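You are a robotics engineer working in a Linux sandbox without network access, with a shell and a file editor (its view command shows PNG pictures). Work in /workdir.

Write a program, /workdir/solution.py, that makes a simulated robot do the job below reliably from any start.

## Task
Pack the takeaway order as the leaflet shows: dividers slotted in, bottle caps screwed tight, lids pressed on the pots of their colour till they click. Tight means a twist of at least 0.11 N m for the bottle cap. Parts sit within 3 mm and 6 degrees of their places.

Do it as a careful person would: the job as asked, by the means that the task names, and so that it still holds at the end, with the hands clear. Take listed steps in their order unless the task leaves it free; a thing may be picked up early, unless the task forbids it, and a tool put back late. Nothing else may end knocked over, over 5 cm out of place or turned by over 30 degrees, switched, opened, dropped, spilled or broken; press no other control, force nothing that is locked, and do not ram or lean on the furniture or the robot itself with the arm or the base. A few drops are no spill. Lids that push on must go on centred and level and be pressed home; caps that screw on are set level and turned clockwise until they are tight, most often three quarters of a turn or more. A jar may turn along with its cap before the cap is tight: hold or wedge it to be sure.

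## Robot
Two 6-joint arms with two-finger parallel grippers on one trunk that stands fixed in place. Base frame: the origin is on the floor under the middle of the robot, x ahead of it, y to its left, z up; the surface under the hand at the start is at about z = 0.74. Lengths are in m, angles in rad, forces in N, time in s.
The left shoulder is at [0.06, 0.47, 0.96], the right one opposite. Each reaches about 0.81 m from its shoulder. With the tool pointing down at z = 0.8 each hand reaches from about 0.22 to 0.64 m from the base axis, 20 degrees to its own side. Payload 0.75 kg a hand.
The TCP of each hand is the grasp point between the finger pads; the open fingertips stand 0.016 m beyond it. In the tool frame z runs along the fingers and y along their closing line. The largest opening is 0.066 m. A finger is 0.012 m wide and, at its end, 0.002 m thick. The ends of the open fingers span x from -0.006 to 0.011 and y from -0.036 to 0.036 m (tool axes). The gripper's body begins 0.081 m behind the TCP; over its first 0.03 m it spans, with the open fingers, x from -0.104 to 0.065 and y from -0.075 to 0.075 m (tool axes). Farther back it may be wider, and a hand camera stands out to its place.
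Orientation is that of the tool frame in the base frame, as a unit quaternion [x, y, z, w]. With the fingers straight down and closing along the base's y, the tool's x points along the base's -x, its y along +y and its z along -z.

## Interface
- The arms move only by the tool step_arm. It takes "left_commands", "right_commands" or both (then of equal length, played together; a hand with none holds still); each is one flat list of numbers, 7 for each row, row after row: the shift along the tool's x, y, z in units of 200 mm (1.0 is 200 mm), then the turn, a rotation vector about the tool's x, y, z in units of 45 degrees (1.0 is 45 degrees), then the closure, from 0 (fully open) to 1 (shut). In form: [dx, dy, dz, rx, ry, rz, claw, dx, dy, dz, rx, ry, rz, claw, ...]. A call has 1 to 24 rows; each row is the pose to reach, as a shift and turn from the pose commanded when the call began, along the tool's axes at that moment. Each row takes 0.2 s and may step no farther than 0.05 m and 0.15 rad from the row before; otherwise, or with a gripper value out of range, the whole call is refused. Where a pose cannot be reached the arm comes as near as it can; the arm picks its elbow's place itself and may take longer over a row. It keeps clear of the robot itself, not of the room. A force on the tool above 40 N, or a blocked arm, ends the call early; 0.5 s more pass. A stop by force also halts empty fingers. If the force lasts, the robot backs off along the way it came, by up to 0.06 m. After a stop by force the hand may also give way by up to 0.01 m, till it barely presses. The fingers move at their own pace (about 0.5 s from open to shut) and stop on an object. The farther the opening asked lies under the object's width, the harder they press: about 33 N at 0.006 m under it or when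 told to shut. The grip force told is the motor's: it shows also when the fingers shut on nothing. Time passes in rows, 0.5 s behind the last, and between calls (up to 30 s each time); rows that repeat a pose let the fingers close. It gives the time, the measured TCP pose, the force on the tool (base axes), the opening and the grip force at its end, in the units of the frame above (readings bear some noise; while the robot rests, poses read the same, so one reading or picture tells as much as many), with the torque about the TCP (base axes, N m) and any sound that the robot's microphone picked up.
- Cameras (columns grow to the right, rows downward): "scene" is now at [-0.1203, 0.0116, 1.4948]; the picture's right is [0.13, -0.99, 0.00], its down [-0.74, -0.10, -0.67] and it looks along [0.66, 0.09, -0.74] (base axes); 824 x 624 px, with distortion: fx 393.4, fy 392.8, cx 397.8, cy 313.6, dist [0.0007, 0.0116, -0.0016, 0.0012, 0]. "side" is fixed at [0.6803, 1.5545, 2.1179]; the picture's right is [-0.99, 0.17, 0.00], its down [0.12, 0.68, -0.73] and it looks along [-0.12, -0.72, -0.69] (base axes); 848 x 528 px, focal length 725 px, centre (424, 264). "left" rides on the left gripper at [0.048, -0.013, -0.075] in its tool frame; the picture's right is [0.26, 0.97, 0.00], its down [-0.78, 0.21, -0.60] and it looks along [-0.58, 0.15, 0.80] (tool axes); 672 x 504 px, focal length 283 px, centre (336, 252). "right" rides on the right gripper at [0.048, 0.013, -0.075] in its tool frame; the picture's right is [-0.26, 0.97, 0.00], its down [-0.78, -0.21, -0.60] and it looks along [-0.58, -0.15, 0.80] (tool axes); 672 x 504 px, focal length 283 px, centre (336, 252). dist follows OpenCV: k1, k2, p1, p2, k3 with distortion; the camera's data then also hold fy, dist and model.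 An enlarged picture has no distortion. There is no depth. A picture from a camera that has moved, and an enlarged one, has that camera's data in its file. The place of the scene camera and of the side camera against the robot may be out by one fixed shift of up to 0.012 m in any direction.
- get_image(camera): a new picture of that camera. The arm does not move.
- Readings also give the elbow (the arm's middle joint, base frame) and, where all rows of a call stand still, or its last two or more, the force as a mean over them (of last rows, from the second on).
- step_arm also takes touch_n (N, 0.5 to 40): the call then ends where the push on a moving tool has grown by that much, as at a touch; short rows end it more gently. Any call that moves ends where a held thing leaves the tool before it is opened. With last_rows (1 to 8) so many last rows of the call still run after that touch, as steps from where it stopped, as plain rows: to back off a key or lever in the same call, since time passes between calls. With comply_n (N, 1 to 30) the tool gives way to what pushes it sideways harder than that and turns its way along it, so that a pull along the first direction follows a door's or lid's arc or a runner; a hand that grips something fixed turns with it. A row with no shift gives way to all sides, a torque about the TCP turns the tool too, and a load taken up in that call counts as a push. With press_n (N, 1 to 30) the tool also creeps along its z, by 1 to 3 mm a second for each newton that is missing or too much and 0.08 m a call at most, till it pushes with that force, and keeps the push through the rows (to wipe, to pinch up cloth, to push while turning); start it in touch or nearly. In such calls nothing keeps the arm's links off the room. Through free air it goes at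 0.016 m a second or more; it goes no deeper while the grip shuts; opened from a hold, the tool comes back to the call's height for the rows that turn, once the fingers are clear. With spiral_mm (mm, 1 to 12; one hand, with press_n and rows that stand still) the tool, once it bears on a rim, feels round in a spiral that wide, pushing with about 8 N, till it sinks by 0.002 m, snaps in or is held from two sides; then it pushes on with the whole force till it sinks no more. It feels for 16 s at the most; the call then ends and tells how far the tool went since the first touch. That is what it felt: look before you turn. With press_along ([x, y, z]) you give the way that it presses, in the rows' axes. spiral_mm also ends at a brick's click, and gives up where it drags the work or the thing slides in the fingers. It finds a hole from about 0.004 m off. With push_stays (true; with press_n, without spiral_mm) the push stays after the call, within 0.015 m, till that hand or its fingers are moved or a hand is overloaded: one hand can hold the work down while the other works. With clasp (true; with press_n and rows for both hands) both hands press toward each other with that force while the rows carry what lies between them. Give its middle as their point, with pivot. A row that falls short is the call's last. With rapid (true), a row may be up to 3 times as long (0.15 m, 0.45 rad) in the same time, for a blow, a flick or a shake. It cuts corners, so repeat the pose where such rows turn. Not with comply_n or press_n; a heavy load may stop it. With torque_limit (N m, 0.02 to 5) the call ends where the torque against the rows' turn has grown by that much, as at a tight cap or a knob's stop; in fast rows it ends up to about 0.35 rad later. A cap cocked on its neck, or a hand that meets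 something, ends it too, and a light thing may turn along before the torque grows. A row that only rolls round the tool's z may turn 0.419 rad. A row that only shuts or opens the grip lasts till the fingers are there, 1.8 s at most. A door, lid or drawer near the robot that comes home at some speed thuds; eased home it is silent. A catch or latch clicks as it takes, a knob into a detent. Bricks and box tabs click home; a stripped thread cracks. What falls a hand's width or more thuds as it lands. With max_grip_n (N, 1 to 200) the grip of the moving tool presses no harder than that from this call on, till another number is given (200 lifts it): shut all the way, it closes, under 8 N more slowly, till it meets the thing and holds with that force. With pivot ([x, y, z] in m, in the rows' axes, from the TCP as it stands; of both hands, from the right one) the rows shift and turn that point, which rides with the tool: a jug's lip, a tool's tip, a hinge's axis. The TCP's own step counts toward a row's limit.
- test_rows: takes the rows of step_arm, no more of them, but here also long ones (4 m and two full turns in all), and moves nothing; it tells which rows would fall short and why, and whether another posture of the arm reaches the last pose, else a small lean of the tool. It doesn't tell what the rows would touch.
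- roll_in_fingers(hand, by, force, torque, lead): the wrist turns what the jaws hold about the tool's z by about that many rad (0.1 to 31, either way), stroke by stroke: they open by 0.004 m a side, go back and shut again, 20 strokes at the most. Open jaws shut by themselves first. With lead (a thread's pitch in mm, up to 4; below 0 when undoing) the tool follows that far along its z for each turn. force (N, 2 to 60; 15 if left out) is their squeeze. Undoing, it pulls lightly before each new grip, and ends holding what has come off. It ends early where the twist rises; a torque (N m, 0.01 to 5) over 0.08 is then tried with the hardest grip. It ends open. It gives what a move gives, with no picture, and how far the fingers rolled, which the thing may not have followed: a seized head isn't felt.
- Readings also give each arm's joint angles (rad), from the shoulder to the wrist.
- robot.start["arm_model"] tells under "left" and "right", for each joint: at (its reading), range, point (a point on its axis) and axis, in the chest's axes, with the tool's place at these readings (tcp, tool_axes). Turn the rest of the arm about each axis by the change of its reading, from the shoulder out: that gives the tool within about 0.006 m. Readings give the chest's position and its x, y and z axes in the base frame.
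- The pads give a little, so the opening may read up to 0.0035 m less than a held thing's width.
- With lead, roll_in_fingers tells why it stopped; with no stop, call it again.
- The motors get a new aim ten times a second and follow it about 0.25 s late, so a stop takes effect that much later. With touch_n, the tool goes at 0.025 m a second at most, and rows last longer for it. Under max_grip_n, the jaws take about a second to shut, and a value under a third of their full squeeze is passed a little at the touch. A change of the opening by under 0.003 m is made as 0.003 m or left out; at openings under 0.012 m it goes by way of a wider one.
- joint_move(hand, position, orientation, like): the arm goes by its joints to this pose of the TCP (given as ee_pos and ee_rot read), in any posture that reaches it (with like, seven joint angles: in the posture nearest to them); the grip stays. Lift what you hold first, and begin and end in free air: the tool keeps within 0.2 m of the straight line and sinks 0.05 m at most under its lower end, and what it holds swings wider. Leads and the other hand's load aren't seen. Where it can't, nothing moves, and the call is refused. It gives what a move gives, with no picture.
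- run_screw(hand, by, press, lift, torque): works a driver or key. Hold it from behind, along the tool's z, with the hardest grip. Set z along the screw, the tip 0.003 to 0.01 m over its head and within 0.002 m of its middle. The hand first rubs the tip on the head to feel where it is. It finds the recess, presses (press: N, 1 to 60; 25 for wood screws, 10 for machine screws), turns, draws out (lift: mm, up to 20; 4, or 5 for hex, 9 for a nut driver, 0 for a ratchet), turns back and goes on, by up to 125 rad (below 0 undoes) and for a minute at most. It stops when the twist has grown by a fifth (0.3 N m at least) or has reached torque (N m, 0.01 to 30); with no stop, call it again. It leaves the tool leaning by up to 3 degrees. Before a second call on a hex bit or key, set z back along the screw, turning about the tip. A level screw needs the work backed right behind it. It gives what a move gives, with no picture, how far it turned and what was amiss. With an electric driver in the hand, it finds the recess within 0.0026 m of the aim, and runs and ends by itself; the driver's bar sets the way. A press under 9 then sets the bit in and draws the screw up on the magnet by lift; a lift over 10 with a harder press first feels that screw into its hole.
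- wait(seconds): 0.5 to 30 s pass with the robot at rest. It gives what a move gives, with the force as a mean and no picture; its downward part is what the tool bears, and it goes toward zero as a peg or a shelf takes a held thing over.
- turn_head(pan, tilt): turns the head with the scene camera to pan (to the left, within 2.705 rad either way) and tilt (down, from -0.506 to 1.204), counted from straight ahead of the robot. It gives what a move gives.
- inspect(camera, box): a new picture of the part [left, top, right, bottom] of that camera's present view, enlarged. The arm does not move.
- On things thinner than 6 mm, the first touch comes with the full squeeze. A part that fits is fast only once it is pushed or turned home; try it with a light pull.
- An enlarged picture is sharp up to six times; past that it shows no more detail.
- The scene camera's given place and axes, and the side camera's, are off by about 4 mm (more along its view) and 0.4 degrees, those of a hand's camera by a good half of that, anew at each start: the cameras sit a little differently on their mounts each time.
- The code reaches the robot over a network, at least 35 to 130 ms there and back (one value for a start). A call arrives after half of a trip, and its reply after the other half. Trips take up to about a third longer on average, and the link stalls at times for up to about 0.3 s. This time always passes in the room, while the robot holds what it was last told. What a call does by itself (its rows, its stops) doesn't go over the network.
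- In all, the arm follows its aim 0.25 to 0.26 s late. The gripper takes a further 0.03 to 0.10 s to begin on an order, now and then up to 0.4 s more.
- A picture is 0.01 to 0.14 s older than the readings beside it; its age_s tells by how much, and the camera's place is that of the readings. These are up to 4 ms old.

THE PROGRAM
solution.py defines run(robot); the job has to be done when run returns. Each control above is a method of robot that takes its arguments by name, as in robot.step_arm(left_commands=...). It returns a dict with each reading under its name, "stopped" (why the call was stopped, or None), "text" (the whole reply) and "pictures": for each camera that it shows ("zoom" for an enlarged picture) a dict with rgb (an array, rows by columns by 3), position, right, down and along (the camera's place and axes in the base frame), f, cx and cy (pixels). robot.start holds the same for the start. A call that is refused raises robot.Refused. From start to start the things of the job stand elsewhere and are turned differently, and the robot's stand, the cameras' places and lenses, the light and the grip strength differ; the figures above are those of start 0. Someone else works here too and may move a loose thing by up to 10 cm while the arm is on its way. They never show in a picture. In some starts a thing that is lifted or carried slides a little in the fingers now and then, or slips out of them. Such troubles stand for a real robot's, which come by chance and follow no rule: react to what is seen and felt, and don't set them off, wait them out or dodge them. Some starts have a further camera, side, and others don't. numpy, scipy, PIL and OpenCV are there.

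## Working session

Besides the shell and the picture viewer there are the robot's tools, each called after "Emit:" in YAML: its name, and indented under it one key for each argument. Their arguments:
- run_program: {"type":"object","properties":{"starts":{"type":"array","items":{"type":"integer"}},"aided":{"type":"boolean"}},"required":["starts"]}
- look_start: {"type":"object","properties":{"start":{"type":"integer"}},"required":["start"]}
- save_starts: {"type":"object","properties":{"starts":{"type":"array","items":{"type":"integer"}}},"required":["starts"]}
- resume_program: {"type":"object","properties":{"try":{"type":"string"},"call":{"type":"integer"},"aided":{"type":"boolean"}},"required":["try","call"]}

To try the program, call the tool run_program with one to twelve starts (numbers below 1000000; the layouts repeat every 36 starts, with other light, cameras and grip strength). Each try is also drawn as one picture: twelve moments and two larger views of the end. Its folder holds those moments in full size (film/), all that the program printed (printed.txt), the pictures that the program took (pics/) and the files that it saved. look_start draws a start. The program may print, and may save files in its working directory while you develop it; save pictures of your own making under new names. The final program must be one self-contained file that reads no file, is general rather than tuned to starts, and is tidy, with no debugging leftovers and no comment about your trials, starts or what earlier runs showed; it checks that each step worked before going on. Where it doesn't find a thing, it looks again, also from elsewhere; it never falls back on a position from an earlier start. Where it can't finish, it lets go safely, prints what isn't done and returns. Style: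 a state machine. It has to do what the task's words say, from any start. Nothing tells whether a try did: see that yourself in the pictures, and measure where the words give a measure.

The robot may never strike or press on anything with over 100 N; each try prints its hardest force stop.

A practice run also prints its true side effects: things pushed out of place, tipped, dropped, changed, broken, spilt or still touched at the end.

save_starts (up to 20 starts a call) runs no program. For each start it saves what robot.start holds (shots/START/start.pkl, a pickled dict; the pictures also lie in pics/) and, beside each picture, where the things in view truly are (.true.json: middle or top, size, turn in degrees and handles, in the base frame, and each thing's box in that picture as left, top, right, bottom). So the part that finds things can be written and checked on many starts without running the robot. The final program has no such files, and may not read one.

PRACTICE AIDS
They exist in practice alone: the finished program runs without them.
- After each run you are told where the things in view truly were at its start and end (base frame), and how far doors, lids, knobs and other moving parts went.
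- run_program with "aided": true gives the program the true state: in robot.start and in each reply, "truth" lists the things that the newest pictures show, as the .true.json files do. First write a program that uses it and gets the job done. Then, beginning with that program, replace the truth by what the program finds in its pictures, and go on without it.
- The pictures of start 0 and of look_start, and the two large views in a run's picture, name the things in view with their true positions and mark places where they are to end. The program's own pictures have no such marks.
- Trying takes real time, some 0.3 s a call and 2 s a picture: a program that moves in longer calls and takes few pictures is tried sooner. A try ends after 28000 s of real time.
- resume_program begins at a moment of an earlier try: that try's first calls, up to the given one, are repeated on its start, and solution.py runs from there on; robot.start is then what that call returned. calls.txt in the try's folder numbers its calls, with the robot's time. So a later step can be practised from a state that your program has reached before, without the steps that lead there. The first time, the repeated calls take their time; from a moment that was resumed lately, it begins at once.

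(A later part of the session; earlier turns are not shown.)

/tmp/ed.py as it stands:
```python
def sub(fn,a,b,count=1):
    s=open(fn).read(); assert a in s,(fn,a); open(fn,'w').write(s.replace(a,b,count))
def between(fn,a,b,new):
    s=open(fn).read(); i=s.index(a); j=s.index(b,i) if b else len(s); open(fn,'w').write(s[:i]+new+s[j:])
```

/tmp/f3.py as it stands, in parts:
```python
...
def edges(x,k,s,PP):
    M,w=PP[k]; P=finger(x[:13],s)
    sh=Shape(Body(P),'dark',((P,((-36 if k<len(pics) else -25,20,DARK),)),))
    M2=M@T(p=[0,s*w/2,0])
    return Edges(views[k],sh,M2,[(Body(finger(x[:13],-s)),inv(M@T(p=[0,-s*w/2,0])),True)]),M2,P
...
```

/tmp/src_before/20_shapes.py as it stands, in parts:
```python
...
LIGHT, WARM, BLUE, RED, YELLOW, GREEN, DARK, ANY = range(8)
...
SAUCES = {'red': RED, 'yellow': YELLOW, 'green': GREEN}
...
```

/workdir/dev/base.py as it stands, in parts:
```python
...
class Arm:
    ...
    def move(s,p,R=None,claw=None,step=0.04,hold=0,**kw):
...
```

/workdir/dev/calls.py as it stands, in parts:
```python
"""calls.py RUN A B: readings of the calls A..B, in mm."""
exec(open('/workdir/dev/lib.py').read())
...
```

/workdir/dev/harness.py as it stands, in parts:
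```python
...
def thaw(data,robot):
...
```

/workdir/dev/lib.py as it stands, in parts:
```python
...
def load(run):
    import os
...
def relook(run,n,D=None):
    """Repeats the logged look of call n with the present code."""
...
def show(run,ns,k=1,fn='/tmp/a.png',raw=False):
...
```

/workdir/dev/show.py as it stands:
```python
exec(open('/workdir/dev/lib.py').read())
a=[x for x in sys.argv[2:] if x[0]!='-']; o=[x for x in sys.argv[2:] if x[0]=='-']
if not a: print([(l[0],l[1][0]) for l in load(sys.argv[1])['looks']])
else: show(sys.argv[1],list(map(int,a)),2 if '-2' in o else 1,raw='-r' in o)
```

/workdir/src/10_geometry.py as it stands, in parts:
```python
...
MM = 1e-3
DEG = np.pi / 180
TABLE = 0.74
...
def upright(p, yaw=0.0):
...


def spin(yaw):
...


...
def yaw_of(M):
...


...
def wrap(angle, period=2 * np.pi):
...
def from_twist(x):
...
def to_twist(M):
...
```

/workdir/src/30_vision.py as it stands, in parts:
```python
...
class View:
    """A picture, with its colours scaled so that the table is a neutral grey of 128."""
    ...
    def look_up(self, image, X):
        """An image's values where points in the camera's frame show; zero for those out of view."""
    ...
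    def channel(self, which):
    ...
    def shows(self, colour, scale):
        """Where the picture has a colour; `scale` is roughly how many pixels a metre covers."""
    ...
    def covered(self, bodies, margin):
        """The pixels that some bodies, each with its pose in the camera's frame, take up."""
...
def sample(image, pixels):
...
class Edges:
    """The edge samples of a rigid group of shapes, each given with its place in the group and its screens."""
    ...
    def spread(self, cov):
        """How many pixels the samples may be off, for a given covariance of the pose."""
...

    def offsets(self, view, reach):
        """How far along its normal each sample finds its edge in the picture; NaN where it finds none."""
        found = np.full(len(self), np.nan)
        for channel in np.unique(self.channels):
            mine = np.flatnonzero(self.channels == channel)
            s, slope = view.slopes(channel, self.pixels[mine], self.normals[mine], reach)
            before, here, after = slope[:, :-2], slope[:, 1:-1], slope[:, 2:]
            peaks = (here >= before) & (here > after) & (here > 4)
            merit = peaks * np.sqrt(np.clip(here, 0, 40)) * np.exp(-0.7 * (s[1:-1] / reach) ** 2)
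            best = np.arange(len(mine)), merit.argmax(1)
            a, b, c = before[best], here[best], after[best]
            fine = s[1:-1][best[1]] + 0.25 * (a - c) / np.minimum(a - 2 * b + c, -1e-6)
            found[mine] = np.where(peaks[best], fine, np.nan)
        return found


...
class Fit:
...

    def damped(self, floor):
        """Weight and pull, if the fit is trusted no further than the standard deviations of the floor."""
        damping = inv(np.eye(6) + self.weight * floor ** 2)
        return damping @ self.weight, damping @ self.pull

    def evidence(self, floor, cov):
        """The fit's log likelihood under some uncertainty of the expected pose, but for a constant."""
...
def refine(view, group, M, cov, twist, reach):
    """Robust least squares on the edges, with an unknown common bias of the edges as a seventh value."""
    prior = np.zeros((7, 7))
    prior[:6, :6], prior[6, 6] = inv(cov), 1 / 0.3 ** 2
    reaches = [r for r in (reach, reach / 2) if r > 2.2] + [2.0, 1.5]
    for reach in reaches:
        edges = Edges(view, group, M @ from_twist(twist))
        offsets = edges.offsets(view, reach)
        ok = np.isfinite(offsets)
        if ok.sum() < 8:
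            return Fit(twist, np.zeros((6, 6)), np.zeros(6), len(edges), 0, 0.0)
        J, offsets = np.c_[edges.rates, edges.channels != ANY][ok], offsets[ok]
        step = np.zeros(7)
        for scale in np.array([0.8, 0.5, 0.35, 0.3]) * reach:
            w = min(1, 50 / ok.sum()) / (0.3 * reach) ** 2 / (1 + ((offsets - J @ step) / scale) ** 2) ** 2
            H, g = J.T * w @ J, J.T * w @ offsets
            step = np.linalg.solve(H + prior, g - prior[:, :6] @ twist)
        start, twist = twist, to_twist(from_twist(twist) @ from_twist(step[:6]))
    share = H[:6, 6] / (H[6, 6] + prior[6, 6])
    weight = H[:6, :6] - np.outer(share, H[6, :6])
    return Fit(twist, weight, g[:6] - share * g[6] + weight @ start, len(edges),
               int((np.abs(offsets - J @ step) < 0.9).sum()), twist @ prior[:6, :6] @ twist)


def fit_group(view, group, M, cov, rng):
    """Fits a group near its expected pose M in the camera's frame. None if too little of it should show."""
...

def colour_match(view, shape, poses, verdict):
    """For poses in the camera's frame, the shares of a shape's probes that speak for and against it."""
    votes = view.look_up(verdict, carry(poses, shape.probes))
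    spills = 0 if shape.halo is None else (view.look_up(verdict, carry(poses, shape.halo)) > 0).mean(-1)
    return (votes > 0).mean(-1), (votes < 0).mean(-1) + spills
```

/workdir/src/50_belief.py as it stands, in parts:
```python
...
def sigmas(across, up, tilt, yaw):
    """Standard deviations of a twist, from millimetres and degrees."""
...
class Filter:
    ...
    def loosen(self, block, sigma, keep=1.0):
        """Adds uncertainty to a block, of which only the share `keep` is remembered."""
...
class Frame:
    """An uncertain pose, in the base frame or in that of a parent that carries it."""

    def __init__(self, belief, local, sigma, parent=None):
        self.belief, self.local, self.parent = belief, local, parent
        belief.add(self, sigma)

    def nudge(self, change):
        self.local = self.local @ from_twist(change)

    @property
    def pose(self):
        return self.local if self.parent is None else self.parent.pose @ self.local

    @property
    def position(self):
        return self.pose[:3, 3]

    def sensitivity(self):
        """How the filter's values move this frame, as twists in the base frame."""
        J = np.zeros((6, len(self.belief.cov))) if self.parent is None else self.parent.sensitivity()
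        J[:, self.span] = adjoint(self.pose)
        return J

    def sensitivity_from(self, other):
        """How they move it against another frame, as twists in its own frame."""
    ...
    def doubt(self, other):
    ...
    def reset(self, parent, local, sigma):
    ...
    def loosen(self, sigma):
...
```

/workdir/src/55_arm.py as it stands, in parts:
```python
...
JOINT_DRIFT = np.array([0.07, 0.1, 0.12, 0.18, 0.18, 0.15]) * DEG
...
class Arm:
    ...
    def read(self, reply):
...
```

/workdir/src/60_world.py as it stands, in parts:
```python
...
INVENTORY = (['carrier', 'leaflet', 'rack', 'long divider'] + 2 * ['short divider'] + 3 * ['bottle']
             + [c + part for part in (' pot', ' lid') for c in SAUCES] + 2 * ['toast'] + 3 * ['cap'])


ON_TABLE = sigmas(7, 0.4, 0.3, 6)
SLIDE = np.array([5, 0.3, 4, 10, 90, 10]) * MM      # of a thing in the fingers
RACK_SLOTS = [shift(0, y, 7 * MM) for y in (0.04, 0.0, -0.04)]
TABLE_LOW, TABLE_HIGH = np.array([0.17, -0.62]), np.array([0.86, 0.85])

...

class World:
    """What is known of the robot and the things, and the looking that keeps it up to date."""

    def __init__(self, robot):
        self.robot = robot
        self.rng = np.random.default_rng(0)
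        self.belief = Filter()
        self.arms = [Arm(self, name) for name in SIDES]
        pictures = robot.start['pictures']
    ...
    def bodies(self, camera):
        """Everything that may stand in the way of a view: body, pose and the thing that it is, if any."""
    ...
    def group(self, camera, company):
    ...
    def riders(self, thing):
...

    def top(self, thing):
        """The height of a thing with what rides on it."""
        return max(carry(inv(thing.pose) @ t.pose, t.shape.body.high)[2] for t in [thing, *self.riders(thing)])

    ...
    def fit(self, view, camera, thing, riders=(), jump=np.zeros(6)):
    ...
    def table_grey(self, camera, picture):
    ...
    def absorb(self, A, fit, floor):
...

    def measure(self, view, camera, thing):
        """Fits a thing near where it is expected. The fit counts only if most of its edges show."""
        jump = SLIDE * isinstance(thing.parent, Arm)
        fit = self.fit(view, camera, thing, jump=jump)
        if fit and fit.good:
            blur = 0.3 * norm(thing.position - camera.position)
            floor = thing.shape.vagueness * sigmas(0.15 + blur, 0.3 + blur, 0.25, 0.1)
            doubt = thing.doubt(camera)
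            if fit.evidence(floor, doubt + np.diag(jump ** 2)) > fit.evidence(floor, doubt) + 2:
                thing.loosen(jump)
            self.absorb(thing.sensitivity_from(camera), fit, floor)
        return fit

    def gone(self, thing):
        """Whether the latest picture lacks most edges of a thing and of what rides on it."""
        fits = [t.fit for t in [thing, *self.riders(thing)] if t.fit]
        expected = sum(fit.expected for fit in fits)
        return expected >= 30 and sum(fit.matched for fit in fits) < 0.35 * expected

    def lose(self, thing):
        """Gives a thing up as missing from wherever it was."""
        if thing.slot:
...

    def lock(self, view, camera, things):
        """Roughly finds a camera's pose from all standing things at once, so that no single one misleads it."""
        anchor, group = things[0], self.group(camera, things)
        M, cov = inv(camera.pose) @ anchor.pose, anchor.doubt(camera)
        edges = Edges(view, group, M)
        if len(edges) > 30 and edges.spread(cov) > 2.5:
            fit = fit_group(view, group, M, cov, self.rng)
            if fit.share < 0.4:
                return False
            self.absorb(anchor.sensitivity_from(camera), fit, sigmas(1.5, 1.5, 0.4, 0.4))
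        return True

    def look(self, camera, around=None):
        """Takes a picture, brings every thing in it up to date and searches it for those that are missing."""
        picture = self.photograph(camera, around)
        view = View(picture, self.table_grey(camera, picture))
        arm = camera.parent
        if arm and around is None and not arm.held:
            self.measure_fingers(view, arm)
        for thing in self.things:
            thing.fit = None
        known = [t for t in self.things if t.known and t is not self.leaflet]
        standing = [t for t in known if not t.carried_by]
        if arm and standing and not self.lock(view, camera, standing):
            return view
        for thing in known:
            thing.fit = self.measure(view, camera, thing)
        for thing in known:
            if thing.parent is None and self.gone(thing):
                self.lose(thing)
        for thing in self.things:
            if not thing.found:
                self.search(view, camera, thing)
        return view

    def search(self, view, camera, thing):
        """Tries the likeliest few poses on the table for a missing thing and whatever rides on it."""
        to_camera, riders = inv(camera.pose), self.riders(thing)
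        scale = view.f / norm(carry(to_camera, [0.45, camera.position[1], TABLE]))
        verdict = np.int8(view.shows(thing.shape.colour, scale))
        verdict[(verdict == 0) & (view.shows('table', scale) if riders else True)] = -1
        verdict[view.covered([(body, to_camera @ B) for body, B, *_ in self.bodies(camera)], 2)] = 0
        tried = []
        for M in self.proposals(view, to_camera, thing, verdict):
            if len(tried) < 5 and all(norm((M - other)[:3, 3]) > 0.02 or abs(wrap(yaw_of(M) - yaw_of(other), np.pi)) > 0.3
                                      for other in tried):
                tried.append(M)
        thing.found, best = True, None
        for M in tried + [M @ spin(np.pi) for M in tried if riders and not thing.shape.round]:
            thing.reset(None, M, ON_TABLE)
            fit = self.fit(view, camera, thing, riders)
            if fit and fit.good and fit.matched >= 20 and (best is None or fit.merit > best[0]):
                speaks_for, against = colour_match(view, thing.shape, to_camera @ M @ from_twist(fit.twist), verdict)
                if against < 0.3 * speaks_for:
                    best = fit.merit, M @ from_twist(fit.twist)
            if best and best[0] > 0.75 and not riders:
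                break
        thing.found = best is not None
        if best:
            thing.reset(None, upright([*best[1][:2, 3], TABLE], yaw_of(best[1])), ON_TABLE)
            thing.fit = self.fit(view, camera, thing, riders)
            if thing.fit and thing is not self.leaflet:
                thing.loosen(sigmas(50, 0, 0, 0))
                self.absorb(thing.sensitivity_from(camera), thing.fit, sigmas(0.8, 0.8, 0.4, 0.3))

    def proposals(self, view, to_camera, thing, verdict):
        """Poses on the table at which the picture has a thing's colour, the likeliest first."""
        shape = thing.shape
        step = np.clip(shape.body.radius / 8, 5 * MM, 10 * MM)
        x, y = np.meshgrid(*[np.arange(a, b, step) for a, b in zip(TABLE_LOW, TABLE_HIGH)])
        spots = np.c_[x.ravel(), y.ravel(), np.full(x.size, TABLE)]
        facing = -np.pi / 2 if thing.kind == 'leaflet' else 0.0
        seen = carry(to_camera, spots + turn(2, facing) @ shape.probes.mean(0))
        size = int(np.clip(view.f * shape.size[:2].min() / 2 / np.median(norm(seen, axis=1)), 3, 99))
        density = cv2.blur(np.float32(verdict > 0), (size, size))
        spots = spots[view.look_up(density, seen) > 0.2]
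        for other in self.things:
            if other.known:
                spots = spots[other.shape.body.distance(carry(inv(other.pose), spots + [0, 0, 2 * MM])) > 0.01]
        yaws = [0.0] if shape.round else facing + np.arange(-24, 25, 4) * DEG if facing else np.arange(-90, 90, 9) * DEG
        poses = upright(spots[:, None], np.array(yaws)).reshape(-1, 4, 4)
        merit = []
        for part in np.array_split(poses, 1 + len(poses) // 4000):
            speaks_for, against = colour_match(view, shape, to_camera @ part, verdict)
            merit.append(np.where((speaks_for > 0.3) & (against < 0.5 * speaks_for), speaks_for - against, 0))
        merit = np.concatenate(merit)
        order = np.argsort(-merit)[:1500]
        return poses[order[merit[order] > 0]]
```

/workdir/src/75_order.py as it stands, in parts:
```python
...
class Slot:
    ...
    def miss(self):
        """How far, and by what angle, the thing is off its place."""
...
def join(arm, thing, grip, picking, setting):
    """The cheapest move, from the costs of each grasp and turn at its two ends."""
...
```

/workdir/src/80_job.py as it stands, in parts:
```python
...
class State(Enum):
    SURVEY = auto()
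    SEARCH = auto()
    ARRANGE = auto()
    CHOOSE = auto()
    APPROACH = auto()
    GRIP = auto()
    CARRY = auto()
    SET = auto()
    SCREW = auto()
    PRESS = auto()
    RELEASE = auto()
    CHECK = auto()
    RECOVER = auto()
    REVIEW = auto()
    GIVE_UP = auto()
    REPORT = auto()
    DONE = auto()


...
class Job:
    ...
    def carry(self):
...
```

```bash
cd /workdir && for r in 0 1 7; do grep -A5 "bottle NUDGE" runs/021_start$r/notes.txt | grep -E "CHOOSE|GRIP|SET|CHECK" | cut -c1-100; done; python3 dev/calls.py 021_start0 428 443 | cut -c1-130; python3 - <<'E'
exec(open('/workdir/dev/lib.py').read())
for run in (0,1,7,9,13):
    D=load('021_start%d'%run); j=thaw(D['marks'][-1][2],None)
    print(run,' '.join('%s%.1f/%.0f'%(s.kind[0]+s.kind[-1],s.miss[0]/MM,s.miss[1]/DEG) for s in j.slots if s.thing))
E
```

```text
 422  600.1 CHOOSE bottle NUDGE left span 0 cost 1.0 lean 22 off 0 
 434  620.8 GRIP bottle open 35.3 inhand [-0.8  0.3  0.4  0.1  0.   0. ] fit 58/79
 440  626.3 SET bottle err [ 1.   0.4  1.2 -0.4 -0.2  0.3] fit 58/79
 443  628.6 CHECK bottle err [ 1.3  1.4  0.4 -0.  -0.1  0. ] fit 48/72
 544  778.8 CHOOSE bottle NUDGE left span 0 cost 0.1 lean 8 off 0 
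 555  788.2 GRIP bottle open 35.0 inhand [ 1.6 -0.7  1.4 -0.3 -0.3 -0. ] fit 50/71
 562  794.7 SET bottle err [-0.4  0.3  0.8 -0.1  0.   0.2] fit 50/71
 565  797.0 CHECK bottle err [ 0.1  0.3  0.3  0.  -0.1  0. ] fit 64/87
 756 1079.8 CHOOSE bottle NUDGE right span 0 cost 1.0 lean 22 off 0 
 767 1101.9 GRIP bottle open 35.8 inhand [-1.  -0.  -1.2 -0.   0.5  0. ] fit 49/69
 785 1117.8 SET bottle err [ 1.7 -1.8  1.4 -0.3 -0.4 -0. ] fit 49/69
 788 1120.1 CHECK bottle err [ 1.2 -1.5  0.5  0.2  0.4 -0.2] fit 38/57
 428  570.9 CHOOSE bottle NUDGE left span 0 cost 0.3 lean 0 off 0 
 439  589.5 GRIP bottle open 53.4 inhand [-0.5  0.2  0.1  0.2  0.1  0. ] fit 103/162
 448  597.3 SET bottle err [ 0.5  1.2  0.1  0.2 -0.2  0.1] fit 103/162
 451  599.7 CHECK bottle err [0.4 1.4 0.6 0.  0.  0.1] fit 106/147
 485  647.4 CHOOSE bottle NUDGE left span 0 cost 0.6 lean 15 off 0 
 498  669.4 GRIP bottle open 52.6 inhand [-0.3  0.1  1.1 -0.   0.4  0. ] fit 89/120
 509  679.1 SET bottle err [-0.8  0.2  0.2  0.   0.   0.2] fit 89/120
 512  681.8 CHECK bottle err [-2.1 -0.1  0.  -0.1  0.1 -0.1] fit 106/130
 512  681.8 CHOOSE bottle NUDGE right span 0 cost 0.5 lean 15 off 0 
 523  700.3 GRIP bottle open 35.2 inhand [-1.4 -0.5 -0.5 -0.2  0.4 -0. ] fit 43/65
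 530  705.9 SET bottle err [ 1.2  0.6  0.5  0.1 -0.1  0.2] fit 43/65
 533  708.2 CHECK bottle err [ 0.7  0.4  0.3 -0.   0.1 -0.1] fit 63/90
 772 1042.1 CHOOSE bottle NUDGE left span 0 cost 0.1 lean 0 off 0 
 784 1057.2 GRIP bottle open 35.6 inhand [ 0.2 -0.6  1.5 -0.3 -0.   0. ] fit 58/79
 793 1064.6 SET bottle err [ 1.4  0.   0.7  0.1 -0.1 -0. ] fit 58/79
 796 1066.5 CHECK bottle err [ 2.2 -0.3  0.  -0.  -0.1 -0.1] fit 55/76
 868 1164.4 CHOOSE bottle NUDGE left span 0 cost 0.1 lean 8 off 0 
 880 1185.2 GRIP bottle open 35.6 inhand [ 0.6  0.  -0.1 -0.1 -0.  -0. ] fit 66/84
 884 1188.7 SET bottle err [ 0.9 -0.6  1.2  0.  -0.4 -0. ] fit 66/84
 887 1191.3 CHECK bottle err [ 1.1  0.  -0.  -0.2 -0.   0.1] fit 68/86
428 get_image left
429 l 2 cmd [ -6.   -0.3 -26.2] 0 pos [467.4  -6.4 895.5] F [ 1.4 -2.1  3.7] Tz -0.07 w 49.6/0   
430 get_image left
431 l 2 cmd [  2.7   2.3 -16.8] -0 pos [468.1  -7.2 880.4] F [ 1.2 -1.5  3.6] Tz -0.01 w 49.6/0   
432 l 1 cmd [ 1.5 -0.8 16.5] 0 pos [467.5  -5.9 876.5] F [ 7.7 -9.6 -4.5] Tz 0.01 w 49.6/0   
433 l 1 cmd [0. 0. 0.] -0 pos [468.1  -5.3 876.6] F [ 11.3 -14.2   0.3] Tz 0.00 w 35.3/33  {'max_grip_n': 60} 
434 get_image left
435 l 1 cmd [-0.3  3.1  2. ] -0 pos [466.5  -2.9 876.6] F [ 16.  -18.4   0.4] Tz 0.02 w 35.3/32   
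436 l 1 cmd [ 1.7 -0.8  4.7] 0 pos [466.6  -2.6 876.8] F [ 16.1 -18.2  -2.2] Tz 0.06 w 35.3/33   
437 l 1 cmd [0.7 0.3 1. ] 0 pos [468.4  -1.2 876.9] F [ 13.1 -14.6  -2.5] Tz -0.02 w 35.3/33   
438 l 1 cmd [-0.  -0.2  1. ] -0 pos [468.1  -1.5 877.2] F [  8.  -10.2  -3.9] Tz -0.06 w 35.3/33   
439 l 1 cmd [ 0.1 -0.1  0.9] -0 pos [468.2  -1.7 878.9] F [-0.8  1.4 -7.4] Tz -0.05 w 35.3/33   
440 l 1 cmd [ -2.7   3.1 -25.3] -0 pos [469.7  -1.4 877.1] F [ 0.8 -0.5  2.2] Tz 0.02 w 35.3/33   
441 l 1 cmd [ 0. -0. -0.] 0 pos [469.7   0.  875.6] F [-12.9  13.9  -0.7] Tz 0.04 w 48.4/0   
442 l 3 cmd [ 1.  -1.9 56.1] 0 pos [471.2  -0.7 909.7] F [ 2.5 -3.7 -6.9] Tz -0.04 w 48.4/0   
443 get_image left
0 lr0.8/0 sr0.7/0 sr0.5/0 tt0.7/0 tt0.7/0 be1.6/0 be0.5/0 be2.6/0 cp0.4/0 cp0.1/0 cp0.1/0 rt0.4/0 yt1.4/0 gt0.6/1 rd0.0/0 yd0.5/1 gd0.4/1
1 lr0.7/0 sr0.7/1 sr0.8/0 tt0.9/0 tt1.1/0 be1.8/0 be1.8/0 be1.4/0 cp0.1/1 cp0.3/1 cp0.3/0 rt0.9/0 yt1.4/0 yd1.1/1 gd2.6/0
7 lr0.5/0 sr0.3/0 sr0.6/3 tt1.3/0 tt0.8/0 be1.3/0 be2.2/0 be1.1/0 cp0.5/0 cp0.2/0 cp0.0/0 rt1.6/1 yt0.7/0 gt1.2/0 rd0.4/0 yd0.6/0 gd0.4/1
9 lr1.1/0 sr0.4/0 sr0.4/0 tt0.5/0 tt0.8/1 be0.9/0 be1.4/0 be0.9/0 cp0.6/1 cp0.2/1 cp0.2/1 rt8.9/1 yt0.8/1 gt0.9/1 rd3.9/0
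13 lr0.5/0 sr0.4/0 sr0.5/0 tt0.3/0 tt0.9/0 be1.1/0 be0.8/0 be1.5/0 cp0.2/0 cp0.2/1 cp0.0/0 rt0.8/1 yt0.9/0 gt0.3/0 rd0.2/0 yd0.5/1 gd0.4/0
```

```bash
cd /workdir && cat > dev/slides.py <<'E'
"""slides.py RUN...: in-hand changes between looks."""
exec(open('/workdir/dev/lib.py').read())
for run in sys.argv[1:]:
    D=load(run); last=None
    for n,data in sorted([(l[0]-1,l[-1]) for l in D['looks']]+[(m[0],m[2]) for m in D['marks']],key=lambda x:x[0]):
        j=thaw(data,None); a=[a for a in j.world.arms if a.held]
        if not a: last=None; continue
        a=a[0]; key=(a.name,j.world.things.index(a.held))
        if last and last[0]==key:
            d=to_twist(inv(last[1])@a.held.local)/np.repeat([MM,DEG],3)
            if norm(d[:3])>2.2 or norm(d[3:])>2: print(run,n,j.state.name,a.held.kind,d.round(1))
        last=key,a.held.local
E
python3 dev/slides.py 021_start0 021_start1 021_start7 021_start9 021_start13; python3 dev/show.py 021_start1 768 916 -2 | cut -c1-200
```

```text
021_start0 109 SET toast [-2.1  0.1 -1.9 -0.4  0.7  0.3]
021_start0 263 CARRY bottle [-0.3  0.  -5.5 -0.   0.   0. ]
021_start1 80 SET short divider [ 4.6 -0.1 -4.8  0.2 -9.7  0. ]
021_start1 217 CARRY toast [ 2.   0.  -1.2 -0.1 -0.  -0. ]
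021_start7 20 CARRY long divider [ 3.1  0.1  0.7 -0.1  0.1 -0. ]
021_start7 21 CARRY long divider [-1.9  0.2  1.4 -0.1 -0.1 -0. ]
021_start7 104 CARRY toast [ 2.  -0.1 -1.2 -0.1 -1.3 -0.5]
021_start7 107 CARRY toast [ 1.9  0.3 -1.5 -0.1  0.6  0.2]
021_start7 125 CARRY toast [ 3.1  0.1  0.4  0.2 -1.   0.2]
021_start7 154 GRIP toast [ 3.1 -5.6 -1.1 -4.5 -1.4 -0.2]
021_start9 55 SET short divider [-1.6 -0.   0.1 -0.   5.2 -0.1]
021_start9 228 SET bottle [-0.1 -0.  -3.2 -0.   0.1  0. ]
021_start9 256 CARRY bottle [ 0.7  0.1 -2.4  0.4  1.3 -0.2]
021_start9 867 SET red pot [ 4.1 -0.4 12.6  1.   0.2  0.1]
021_start9 939 SET red pot [ 2.5 -0.5 11.6  1.   1.6 -0. ]
768 carr:19/21 rack:26/35 lonr:9/16 shor:69/80 bote:33/39 bote:19/33 yelt:50/54 gret:71/130 redd:29/30 yeld:21/23 toat:53/55 capp:46/51 missing []
916 carr:7/104 lonr:0/16 shor:23/24 shor:21/23 bote:0/38 redt:16/58 yeld:11/64 gred:35/38 toat:21/37 toat:30/64 capp:9/44 capp:16/63 capp:0/24 missing ['carrier', 'long divider', 'short divider', 'sho
```

View /tmp/a.png

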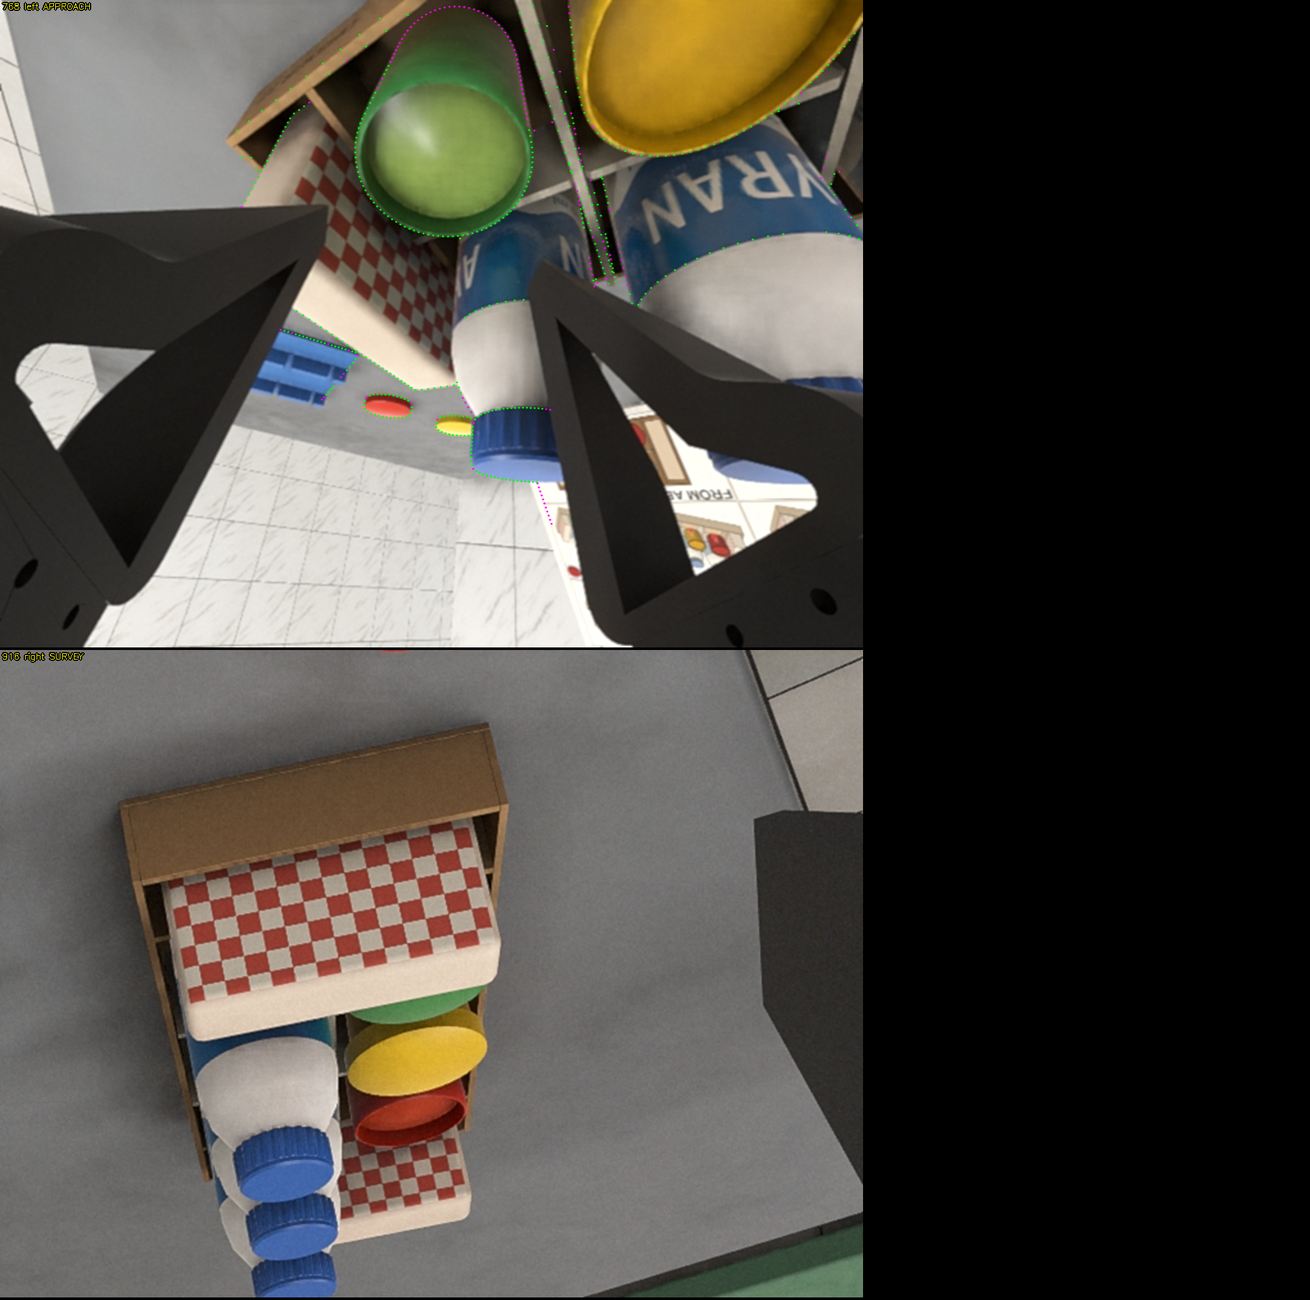

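```bash
cd /workdir && python3 - <<'E'
exec(open('/workdir/dev/lib.py').read())
for run,ns in (('021_start1',[913,914,915,916]),('021_start9',[55,56])):
  D=load(run)
  for n in ns:
    job,cam,around,pic,tr=relook(run,n,D); w=job.world; view=View(pic,w.table_grey(cam,pic)); c=w.carrier
    u=np.repeat([MM,DEG],3)
    print(n,cam.name,'f',round(view.f),'doubt',(np.sqrt(np.diag(c.doubt(cam)))/u).round(2))
    e=Edges(view,w.group(cam,[c]+w.riders(c)),inv(cam.pose)@c.pose); print('  spread',e.spread(c.doubt(cam)).round(1))
    for jump in (np.zeros(6),sigmas(3,3,1,1)):
        f=w.fit(view,cam,c,w.riders(c),jump); print('  ',f.matched,f.expected,(f.twist/u).round(2))
    if cam.parent:
        standing=[t for t in w.things if t.known and t is not w.leaflet and not t.carried_by]; w.lock(view,cam,standing); f=w.fit(view,cam,c,w.riders(c),sigmas(3,3,1,1)); print('   after lock',f.matched,f.expected,(f.twist/u).round(2))
E
```

```text
913 right f 283 doubt [1.72 3.21 2.41 0.25 0.2  0.2 ]
  spread 1.6
   189 317 [ 0.51  0.73  0.76  0.04 -0.06  0.04]
   203 322 [0.94 1.68 0.77 0.65 0.   0.22]
   after lock 204 321 [ 0.92  1.61  0.81  0.62 -0.    0.23]
914 scene f 1982 doubt [0.18 0.2  0.15 0.04 0.03 0.08]
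  spread 0.6
   849 987 [-0.   -0.05  0.02 -0.   -0.02 -0.  ]
   859 988 [ 0.12 -0.24  0.03 -0.15 -0.12  0.05]
915 left f 1408 doubt [0.35 0.36 0.3  0.06 0.08 0.09]
  spread 0.8
   589 737 [ 0.28 -0.56 -0.33 -0.02 -0.07 -0.  ]
   612 737 [ 0.01 -0.97 -0.69 -0.01 -0.07 -0.04]
   after lock 614 737 [-0.02 -1.02 -0.72 -0.02 -0.07 -0.04]
916 right f 1408 doubt [0.5  0.3  0.4  0.12 0.06 0.09]
  spread 1.1
   119 614 [-0.24 -0.3  -0.43  0.01 -0.01 -0.03]
   484 614 [-1.98 -3.    0.15 -0.15  0.01 -0.24]
   after lock 488 615 [-1.99 -3.01  0.15 -0.16  0.01 -0.25]
55 scene f 1543 doubt [1.53 1.52 0.3  0.08 0.08 0.7 ]
  spread 4.0
   201 363 [ 1.1   5.87  0.1  -0.    0.   -0.26]
   343 365 [-1.28  4.12  6.07  0.31 -0.89 -0.48]
56 right f 1412 doubt [0.84 0.64 0.27 0.08 0.09 0.16]
  spread 1.5
   46 372 [-1.91  0.35  0.22 -0.01  0.01 -0.18]
   338 378 [-2.64 -1.92  6.32  0.61 -1.64 -0.1 ]
   after lock 339 378 [-2.63 -1.91  6.31  0.61 -1.64 -0.1 ]
```

```bash
cd /workdir && python3 - <<'E'
exec(open('/workdir/dev/lib.py').read())
for run,ns in (('021_start1',[694,763,768,903,914]),('021_start13',[640,643]),('021_start0',[692,733,756])):
  D=load(run)
  for n in ns:
    job,cam,around,pic,tr=relook(run,n,D); w=job.world; view=w.look(cam,around); t=job.move.thing
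    if not t.known: continue
    e=Edges(view,w.group(cam,[t]),inv(cam.pose)@t.pose); o=e.offsets(view,1.5); ok=np.abs(o)<.9
    L=np.max([sample(view.channel(LIGHT),(e.pixels+k*e.normals)[None])[0] for k in (-2,2)],0)
    print(n,t.kind,ok.sum(),len(e),'unmatched light',np.percentile(L[~ok],[10,50,90]).round() if (~ok).any() else '','matched',np.percentile(L[ok],[10,50,90]).round() if ok.any() else '', 'z unmatched',np.percentile(e.points[~ok,2]/MM,[10,50,90]).round() if (~ok).any() else '')
E
```

```text
694 yellow pot 2 98 unmatched light [ 96. 105. 116.] matched [108. 112. 115.] z unmatched [ 8. 50. 52.]
763 green pot 70 130 unmatched light [34. 51. 66.] matched [43. 63. 79.] z unmatched [ 0.  0. 29.]
768 green pot 75 130 unmatched light [32. 49. 61.] matched [45. 65. 78.] z unmatched [ 0.  0. 29.]
903 green pot 1 20 unmatched light [42. 49. 80.] matched [56. 56. 56.] z unmatched [ 0.  0. 11.]
914 green pot 1 16 unmatched light [ 28.  54. 111.] matched [123. 123. 123.] z unmatched [ 0.  0. 13.]
640 red pot 56 72 unmatched light [37. 46. 81.] matched [33. 51. 75.] z unmatched [15. 34. 50.]
643 green pot 0 121 unmatched light [ 67. 116. 123.] matched  z unmatched [ 0. 50. 52.]
692 red pot 64 88 unmatched light [41. 51. 92.] matched [31. 56. 82.] z unmatched [ 9. 29. 52.]
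733 green pot 79 118 unmatched light [26. 53. 68.] matched [50. 64. 88.] z unmatched [ 0.  1. 32.]
756 yellow pot 94 130 unmatched light [ 31.  62. 116.] matched [ 81. 101. 139.] z unmatched [ 0.  0. 28.]
```

```bash
cd /workdir && cp -r src /tmp/src_021 && python3 - <<'E'
exec(open('/tmp/ed.py').read())
V='src/30_vision.py'; W='src/60_world.py'; B='src/50_belief.py'
sub(V,"""    def offsets(self, view, reach):""","""    def dim(self, view):
        \"\"\"Which samples lie in the dark, where an edge may well not show.\"\"\"
        sides = self.pixels + np.array([-2, 2])[:, None, None] * self.normals
        return sample(view.channel(LIGHT), sides).max(0) < 70

    def offsets(self, view, reach):""")
sub(V,"""    return Fit(twist, weight, g[:6] - share * g[6] + weight @ start, len(edges),
               int((np.abs(offsets - J @ step) < 0.9).sum()), twist @ prior[:6, :6] @ twist)""",
"""    ok[ok] = np.abs(offsets - J @ step) < 0.9
    return Fit(twist, weight, g[:6] - share * g[6] + weight @ start, int(len(edges) - 0.6 * (edges.dim(view) & ~ok).sum()),
               int(ok.sum()), twist @ prior[:6, :6] @ twist)""")
sub(V,"""    def damped(self, floor):""","""    def beats(self, other):
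        return self.good and self.matched >= 30 and self.share > max(0.7, other.share + 0.2)

    def damped(self, floor):""")
sub(V,"""def colour_match(view, shape, poses, verdict):
    \"\"\"For poses in the camera's frame, the shares of a shape's probes that speak for and against it.\"\"\"
    votes = view.look_up(verdict, carry(poses, shape.probes))
    spills = 0 if shape.halo is None else (view.look_up(verdict, carry(poses, shape.halo)) > 0).mean(-1)
""","""def colour_match(view, probes, halo, poses, verdict):
    \"\"\"For poses in the camera's frame, the shares of a shape's probes that speak for and against it.\"\"\"
    votes = view.look_up(verdict, carry(poses, probes))
    spills = 0 if halo is None else (view.look_up(verdict, carry(poses, halo)) > 0).mean(-1)
""")
sub(B,"""    @property
    def root(self):""","""    @property
    def fast(self):
        \"\"\"Whether it is a cap or a lid that has become one with the thing below.\"\"\"
        return self.slot is not None and self.slot.fast

    @property
    def root(self):""")
sub(W,"""SLIDE = np.array([5, 0.3, 4, 10, 90, 10]) * MM      # of a thing in the fingers
""","""SLIDE = np.array([5, 0.3, 4, 10, 90, 10]) * MM      # of a thing in the fingers
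SHOVE = sigmas(3, 1.5, 1.5, 2)                      # of one that has been touched
""")
between(W,"    def measure(self, view, camera, thing):","    def gone(self","""    def measure(self, view, camera, thing):
        \"\"\"Fits a thing near where it is expected, or else a little farther off. Only a good fit counts.\"\"\"
        closures, held = self.closures(thing), isinstance(thing.parent, Arm)
        blur = (0.15 + 400 / view.f) * norm(thing.position - camera.position)
        floor = thing.shape.vagueness * sigmas(0.15 + 0.8 * blur, 0.3 + 0.8 * blur, 0.25, 0.1)
        fit = self.fit(view, camera, thing, closures, SLIDE * held)
        if fit and held:
            doubt = thing.doubt(camera)
            if fit.good and fit.evidence(floor, doubt + np.diag(SLIDE ** 2)) > fit.evidence(floor, doubt) + 2:
                thing.loosen(SLIDE)
        elif fit and fit.share < 0.65 and fit.expected >= 35:
            wide = self.fit(view, camera, thing, closures, SHOVE)
            if wide and wide.beats(fit):
                fit = wide
                thing.loosen(SHOVE)
        if fit and fit.good:
            self.absorb(thing.sensitivity_from(camera), fit, floor)
        for member in (thing, *closures):
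            member.fit = fit

""")
sub(W,"""    def top(self, thing):""","""    def closures(self, thing):
        return [other for other in self.things if other.parent is thing and other.fast]

    def top(self, thing):""")
sub(W,"for t in [thing, *self.riders(thing)] if t.fit]","for t in [thing, *self.riders(thing)] if t.fit and not t.fast]")
between(W,"    def lock(self, view, camera, things):","    def look(self","""    def lock(self, view, arm, things):
        \"\"\"Roughly finds a hand camera's pose from all standing things at once, so that no single one misleads it.\"\"\"
        camera, anchor = arm.camera, things[0]
        group, M = self.group(camera, things), inv(camera.pose) @ anchor.pose
        fit = fit_group(view, group, M, anchor.doubt(camera), self.rng)
        if fit and fit.share < 0.55:
            kept = self.belief.cov.copy()
            self.belief.loosen(arm.drift, 2 * JOINT_DRIFT)
            wide = fit_group(view, group, M, anchor.doubt(camera), self.rng)
            if wide.share > fit.share + 0.15:
                fit = wide
            else:
                self.belief.cov = kept
        if fit and fit.share > 0.4:
            self.absorb(anchor.sensitivity_from(camera), fit, sigmas(1.5, 1.5, 0.4, 0.4))
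        return fit is None or fit.share > 0.4 or Edges(view, group, M).spread(anchor.doubt(camera)) < 2.5

""")
sub(W,"not self.lock(view, camera, standing)","not self.lock(view, arm, standing)")
sub(W,"""        for thing in known:
            thing.fit = self.measure(view, camera, thing)
""","""        for thing in known:
            if not thing.fast:
                self.measure(view, camera, thing)
""")
between(W,"    def search(self, view, camera, thing):","        thing.found, best = True, None","""    def search(self, view, camera, thing):
        \"\"\"Tries its last place and the likeliest few others on the table for a missing thing and what rides on it.\"\"\"
        to_camera, riders = inv(camera.pose), self.riders(thing)
        coloured = [thing] + [rider for rider in riders if rider.shape.colour != 'board']
        probes = np.concatenate([carry(inv(thing.pose) @ t.pose, t.shape.probes) for t in coloured])
        scale = view.f / norm(carry(to_camera, [0.45, camera.position[1], TABLE]))
        verdict = np.int8(np.any([view.shows(colour, scale) for colour in {t.shape.colour for t in coloured}], 0))
        verdict[(verdict == 0) & (view.shows('table', scale) if riders else True)] = -1
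        verdict[view.covered([(body, to_camera @ B) for body, B, *_ in self.bodies(camera)], 2)] = 0
        match = functools.partial(colour_match, view, probes, thing.shape.halo, verdict=verdict)
        tried = [upright([*thing.position[:2], TABLE], yaw_of(thing.pose))]
        for M in self.proposals(view, to_camera, thing, verdict, match):
            if len(tried) < 6 and all(norm((M - other)[:3, 3]) > 0.02 or abs(wrap(yaw_of(M) - yaw_of(other))) > 0.3
                                      for other in tried):
                tried.append(M)
""")
sub(W,"for M in tried + [M @ spin(np.pi) for M in tried if riders and not thing.shape.round]:","for M in tried:")
sub(W,"colour_match(view, thing.shape, to_camera @ M @ from_twist(fit.twist), verdict)","match(to_camera @ M @ from_twist(fit.twist))")
sub(W,"def proposals(self, view, to_camera, thing, verdict):","def proposals(self, view, to_camera, thing, verdict, match):")
sub(W,"colour_match(view, shape, to_camera @ part, verdict)","match(to_camera @ part)")
E
sed -n '/def search/,$p' src/60_world.py | tail -50
```

```text
        verdict = np.int8(np.any([view.shows(colour, scale) for colour in {t.shape.colour for t in coloured}], 0))
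        verdict[(verdict == 0) & (view.shows('table', scale) if riders else True)] = -1
        verdict[view.covered([(body, to_camera @ B) for body, B, *_ in self.bodies(camera)], 2)] = 0
        match = functools.partial(colour_match, view, probes, thing.shape.halo, verdict=verdict)
        tried = [upright([*thing.position[:2], TABLE], yaw_of(thing.pose))]
        for M in self.proposals(view, to_camera, thing, verdict, match):
            if len(tried) < 6 and all(norm((M - other)[:3, 3]) > 0.02 or abs(wrap(yaw_of(M) - yaw_of(other))) > 0.3
                                      for other in tried):
                tried.append(M)
        thing.found, best = True, None
        for M in tried:
            thing.reset(None, M, ON_TABLE)
            fit = self.fit(view, camera, thing, riders)
            if fit and fit.good and fit.matched >= 20 and (best is None or fit.merit > best[0]):
                speaks_for, against = match(to_camera @ M @ from_twist(fit.twist))
                if against < 0.3 * speaks_for:
                    best = fit.merit, M @ from_twist(fit.twist)
            if best and best[0] > 0.75 and not riders:
                break
        thing.found = best is not None
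        if best:
            thing.reset(None, upright([*best[1][:2, 3], TABLE], yaw_of(best[1])), ON_TABLE)
            thing.fit = self.fit(view, camera, thing, riders)
            if thing.fit and thing is not self.leaflet:
                thing.loosen(sigmas(50, 0, 0, 0))
                self.absorb(thing.sensitivity_from(camera), thing.fit, sigmas(0.8, 0.8, 0.4, 0.3))

    def proposals(self, view, to_camera, thing, verdict, match):
        """Poses on the table at which the picture has a thing's colour, the likeliest first."""
        shape = thing.shape
        step = np.clip(shape.body.radius / 8, 5 * MM, 10 * MM)
        x, y = np.meshgrid(*[np.arange(a, b, step) for a, b in zip(TABLE_LOW, TABLE_HIGH)])
        spots = np.c_[x.ravel(), y.ravel(), np.full(x.size, TABLE)]
        facing = -np.pi / 2 if thing.kind == 'leaflet' else 0.0
        seen = carry(to_camera, spots + turn(2, facing) @ shape.probes.mean(0))
        size = int(np.clip(view.f * shape.size[:2].min() / 2 / np.median(norm(seen, axis=1)), 3, 99))
        density = cv2.blur(np.float32(verdict > 0), (size, size))
        spots = spots[view.look_up(density, seen) > 0.2]
        for other in self.things:
            if other.known:
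                spots = spots[other.shape.body.distance(carry(inv(other.pose), spots + [0, 0, 2 * MM])) > 0.01]
        yaws = [0.0] if shape.round else facing + np.arange(-24, 25, 4) * DEG if facing else np.arange(-90, 90, 9) * DEG
        poses = upright(spots[:, None], np.array(yaws)).reshape(-1, 4, 4)
        merit = []
        for part in np.array_split(poses, 1 + len(poses) // 4000):
            speaks_for, against = match(to_camera @ part)
            merit.append(np.where((speaks_for > 0.3) & (against < 0.5 * speaks_for), speaks_for - against, 0))
        merit = np.concatenate(merit)
        order = np.argsort(-merit)[:1500]
        return poses[order[merit[order] > 0]]
```

```bash
cd /workdir && python3 - <<'E'
exec(open('/tmp/ed.py').read())
W='src/60_world.py'
sub(W,"if len(tried) < 6 and all(","if len(tried) < (11 if riders else 6) and all(")
sub(W,"""abs(wrap(yaw_of(M) - yaw_of(other))) > 0.3
                                      for other in tried):""","""abs(wrap(yaw_of(M) - yaw_of(other))) > 0.3
                                                          for other in tried):""")
between(W,"        for M in self.proposals(","        thing.found, best = True","""        for M in self.proposals(view, to_camera, thing, verdict, match):
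            if all(norm((M - other)[:3, 3]) > 0.02 or abs(wrap(yaw_of(M) - yaw_of(other))) > 0.3 for other in tried):
                tried.append(M)
            if len(tried) > (10 if riders else 5):
                break
""")
sub(W,"""        if best:
            thing.reset(None, upright([*best[1][:2, 3], TABLE], yaw_of(best[1])), ON_TABLE)
""","""        thing.reset(None, on_the_table(best[1]) if best else tried[0], ON_TABLE)
        if best:
""")
sub(W,"tried = [upright([*thing.position[:2], TABLE], yaw_of(thing.pose))]","tried = [on_the_table(thing.pose)]")
sub(W,"""class World:""","""def on_the_table(M):
    return upright([*M[:2, 3], TABLE], yaw_of(M))


class World:""")
sub(W,"""        yaws = [0.0] if shape.round else facing + np.arange(-24, 25, 4) * DEG if facing else np.arange(-90, 90, 9) * DEG
""","""        span = 0.5 if shape.round else 25 if facing else 180 if self.riders(thing) else 90
        yaws = facing + np.arange(-span, span, 4 if facing else 9) * DEG
""")
sub(W,"upright(spots[:, None], np.array(yaws))","upright(spots[:, None], yaws)")
sub(W,"""            wide = self.fit(view, camera, thing, closures, SHOVE)
            if wide and wide.beats(fit):
                fit = wide
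                thing.loosen(SHOVE)
""","""            jump = SHOVE * (1 if thing.parent else FLAT)
            wide = self.fit(view, camera, thing, closures, jump)
            if wide and wide.beats(fit):
                fit = wide
                thing.loosen(jump)
""")
sub(W,"""ON_TABLE = sigmas(7, 0.4, 0.3, 6)
""","""ON_TABLE = sigmas(7, 0.4, 0.3, 6)
FLAT = np.array([1, 1, 0, 0, 0, 1])                 # the ways in which a standing thing can move
""")
sub(W,"""for c in SAUCES] + 2 * ['toast'] + 3 * ['cap'])


""","""for c in SAUCES] + 2 * ['toast'] + 3 * ['cap'])
""")
E
cat > dev/relook.py <<'E'
"""relook.py RUN [step]: repeats logged looks with the present code; lists losses and jumps."""
exec(open('/workdir/dev/lib.py').read())
run=sys.argv[1]; D=load(run); step=int(sys.argv[2]) if len(sys.argv)>2 else 1; t0=time.time(); c=0
for l in D['looks'][::step]:
    n=l[0]; job,cam,around,pic,tr=relook(run,n,D); w=job.world; c+=1
    before={t:(t.local.copy(),t.known) for t in w.things}; log=[]
    orig=Frame.loosen
    def spy(s,sig):
        if sig[0]<.04: log.append(s)
        orig(s,sig)
    Frame.loosen=spy; w.look(cam,around); Frame.loosen=orig
    out=['%s jump %s %d/%d'%(t.kind,(to_twist(inv(before[t][0])@t.local)/np.repeat([MM,DEG],3)).round(1),t.fit.matched,t.fit.expected) for t in log if not t.carried_by]
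    out+=['LOST '+t.kind for t in w.things if before[t][1] and not t.found]
    m=job.move
    if m and m.thing and m.thing.known and cam is m.arm.camera and job.state.name in('APPROACH','GRIP','CHECK','SCREW') and not(m.thing.fit and m.thing.fit.good): out.append('unseen %s %s'%(m.thing.kind,m.thing.fit and (m.thing.fit.matched,m.thing.fit.expected)))
    if out: print(n,cam.name,job.state.name,'; '.join(out),flush=True)
print('%.2f s a look'%((time.time()-t0)/c))
E
export OMP_NUM_THREADS=1 OPENBLAS_NUM_THREADS=1; (python3 dev/relook.py 021_start1 > /tmp/r1.txt 2>&1 &  python3 dev/relook.py 021_start7 > /tmp/r7.txt 2>&1; wait); head -40 /tmp/r1.txt | cut -c1-170; tail -1 /tmp/r1.txt; head -40 /tmp/r7.txt | cut -c1-170
```

```text
16 right GRIP unseen long divider (26, 48)
295 left GRIP unseen bottle (120, 234)
694 right APPROACH unseen yellow pot None
699 scene SURVEY rack jump [ 0.7  0.  -0.  -0.  -0.  -0.2] 72/73
735 left APPROACH rack jump [ 5.2 -0.1 -0.   0.   0.   0.6] 86/88
737 left GRIP rack jump [ 6.3  0.8 -0.   0.  -0.   1.3] 83/90
775 scene SURVEY rack jump [-0.1  2.7 -0.1 -0.1 -0.  -0.4] 120/123
864 left CHECK green pot jump [ 0.3 -1.5 -0.8 -1.5  0.6 -0.9] 40/45
910 scene SURVEY rack jump [ 0.1  2.  -0.1 -0.  -0.  -0.4] 110/123
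1012 right SURVEY LOST green pot
1.31 s a look
1.31 s a look
211 left GRIP unseen bottle (100, 182)
426 right APPROACH short divider jump [ 0.1  0.1 -0.   0.1  0.5  3.1] 40/45
428 right SCREW short divider jump [ 0.  -0.3 -0.2 -0.2  0.2  3.4] 39/43
463 right SCREW short divider jump [ 0.4 -0.6 -0.  -0.2  0.3  3.4] 40/43
0.41 s a look
```

```bash
cd /workdir && cat > dev/refind.py <<'E'
exec(open('/workdir/dev/lib.py').read())
for run,ns in (('021_start1',[85+3,700,775,909]),('021_start9',[59,61,62,794,796,797]),('021_start13',[648,649])):
  D=load(run)
  for n in ns:
    if not any(l[0]==n for l in D['looks']): continue
    job,cam,around,pic,tr=relook(run,n,D); w=job.world; c=w.carrier
    if not c.known: continue
    M=c.pose.copy(); c.local=upright(M[:3,3]+[.05,-.06,0],yaw_of(M)+.3); t0=time.time(); w.look(cam,around)
    print(run,n,cam.name,len(w.riders(c)),c.found,(to_twist(inv(M)@c.pose)/np.repeat([MM,DEG],3)).round(1),'%.1fs'%(time.time()-t0),[t.kind for t in w.things if not t.found])
E
python3 dev/refind.py
```

```text
021_start1 88 scene 1 True [  0.3   0.1   0.1   0.    0.1 179.9] 2.1s []
021_start1 700 scene 11 False [-36.8 -68.9   0.2  -0.    0.   17.2] 0.7s ['carrier']
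021_start1 775 scene 13 False [-36.8 -69.    0.3  -0.    0.   17.2] 0.7s ['carrier']
021_start1 909 scene 16 True [-0.2  0.1  0.3 -0.  -0.   0. ] 10.0s []
021_start9 61 scene 1 True [-0.1 -0.1  0.   0.   0.  -0. ] 1.7s []
021_start9 62 scene 1 False [-47.1  62.3   0.    0.1  -0.   17.2] 0.2s ['carrier']
021_start9 796 scene 15 True [ 0.9  0.3  0.2  0.  -0.   0. ] 5.7s []
021_start9 797 scene 15 True [ 0.4 -0.4  0.2 -0.1 -0.   0.1] 8.3s []
021_start13 648 scene 12 True [-0.3 -0.6  0.3 -0.   0.  -0. ] 7.7s []
021_start13 649 scene 12 False [59.2 50.9  0.3 -0.  -0.  17.2] 6.0s ['carrier']
```

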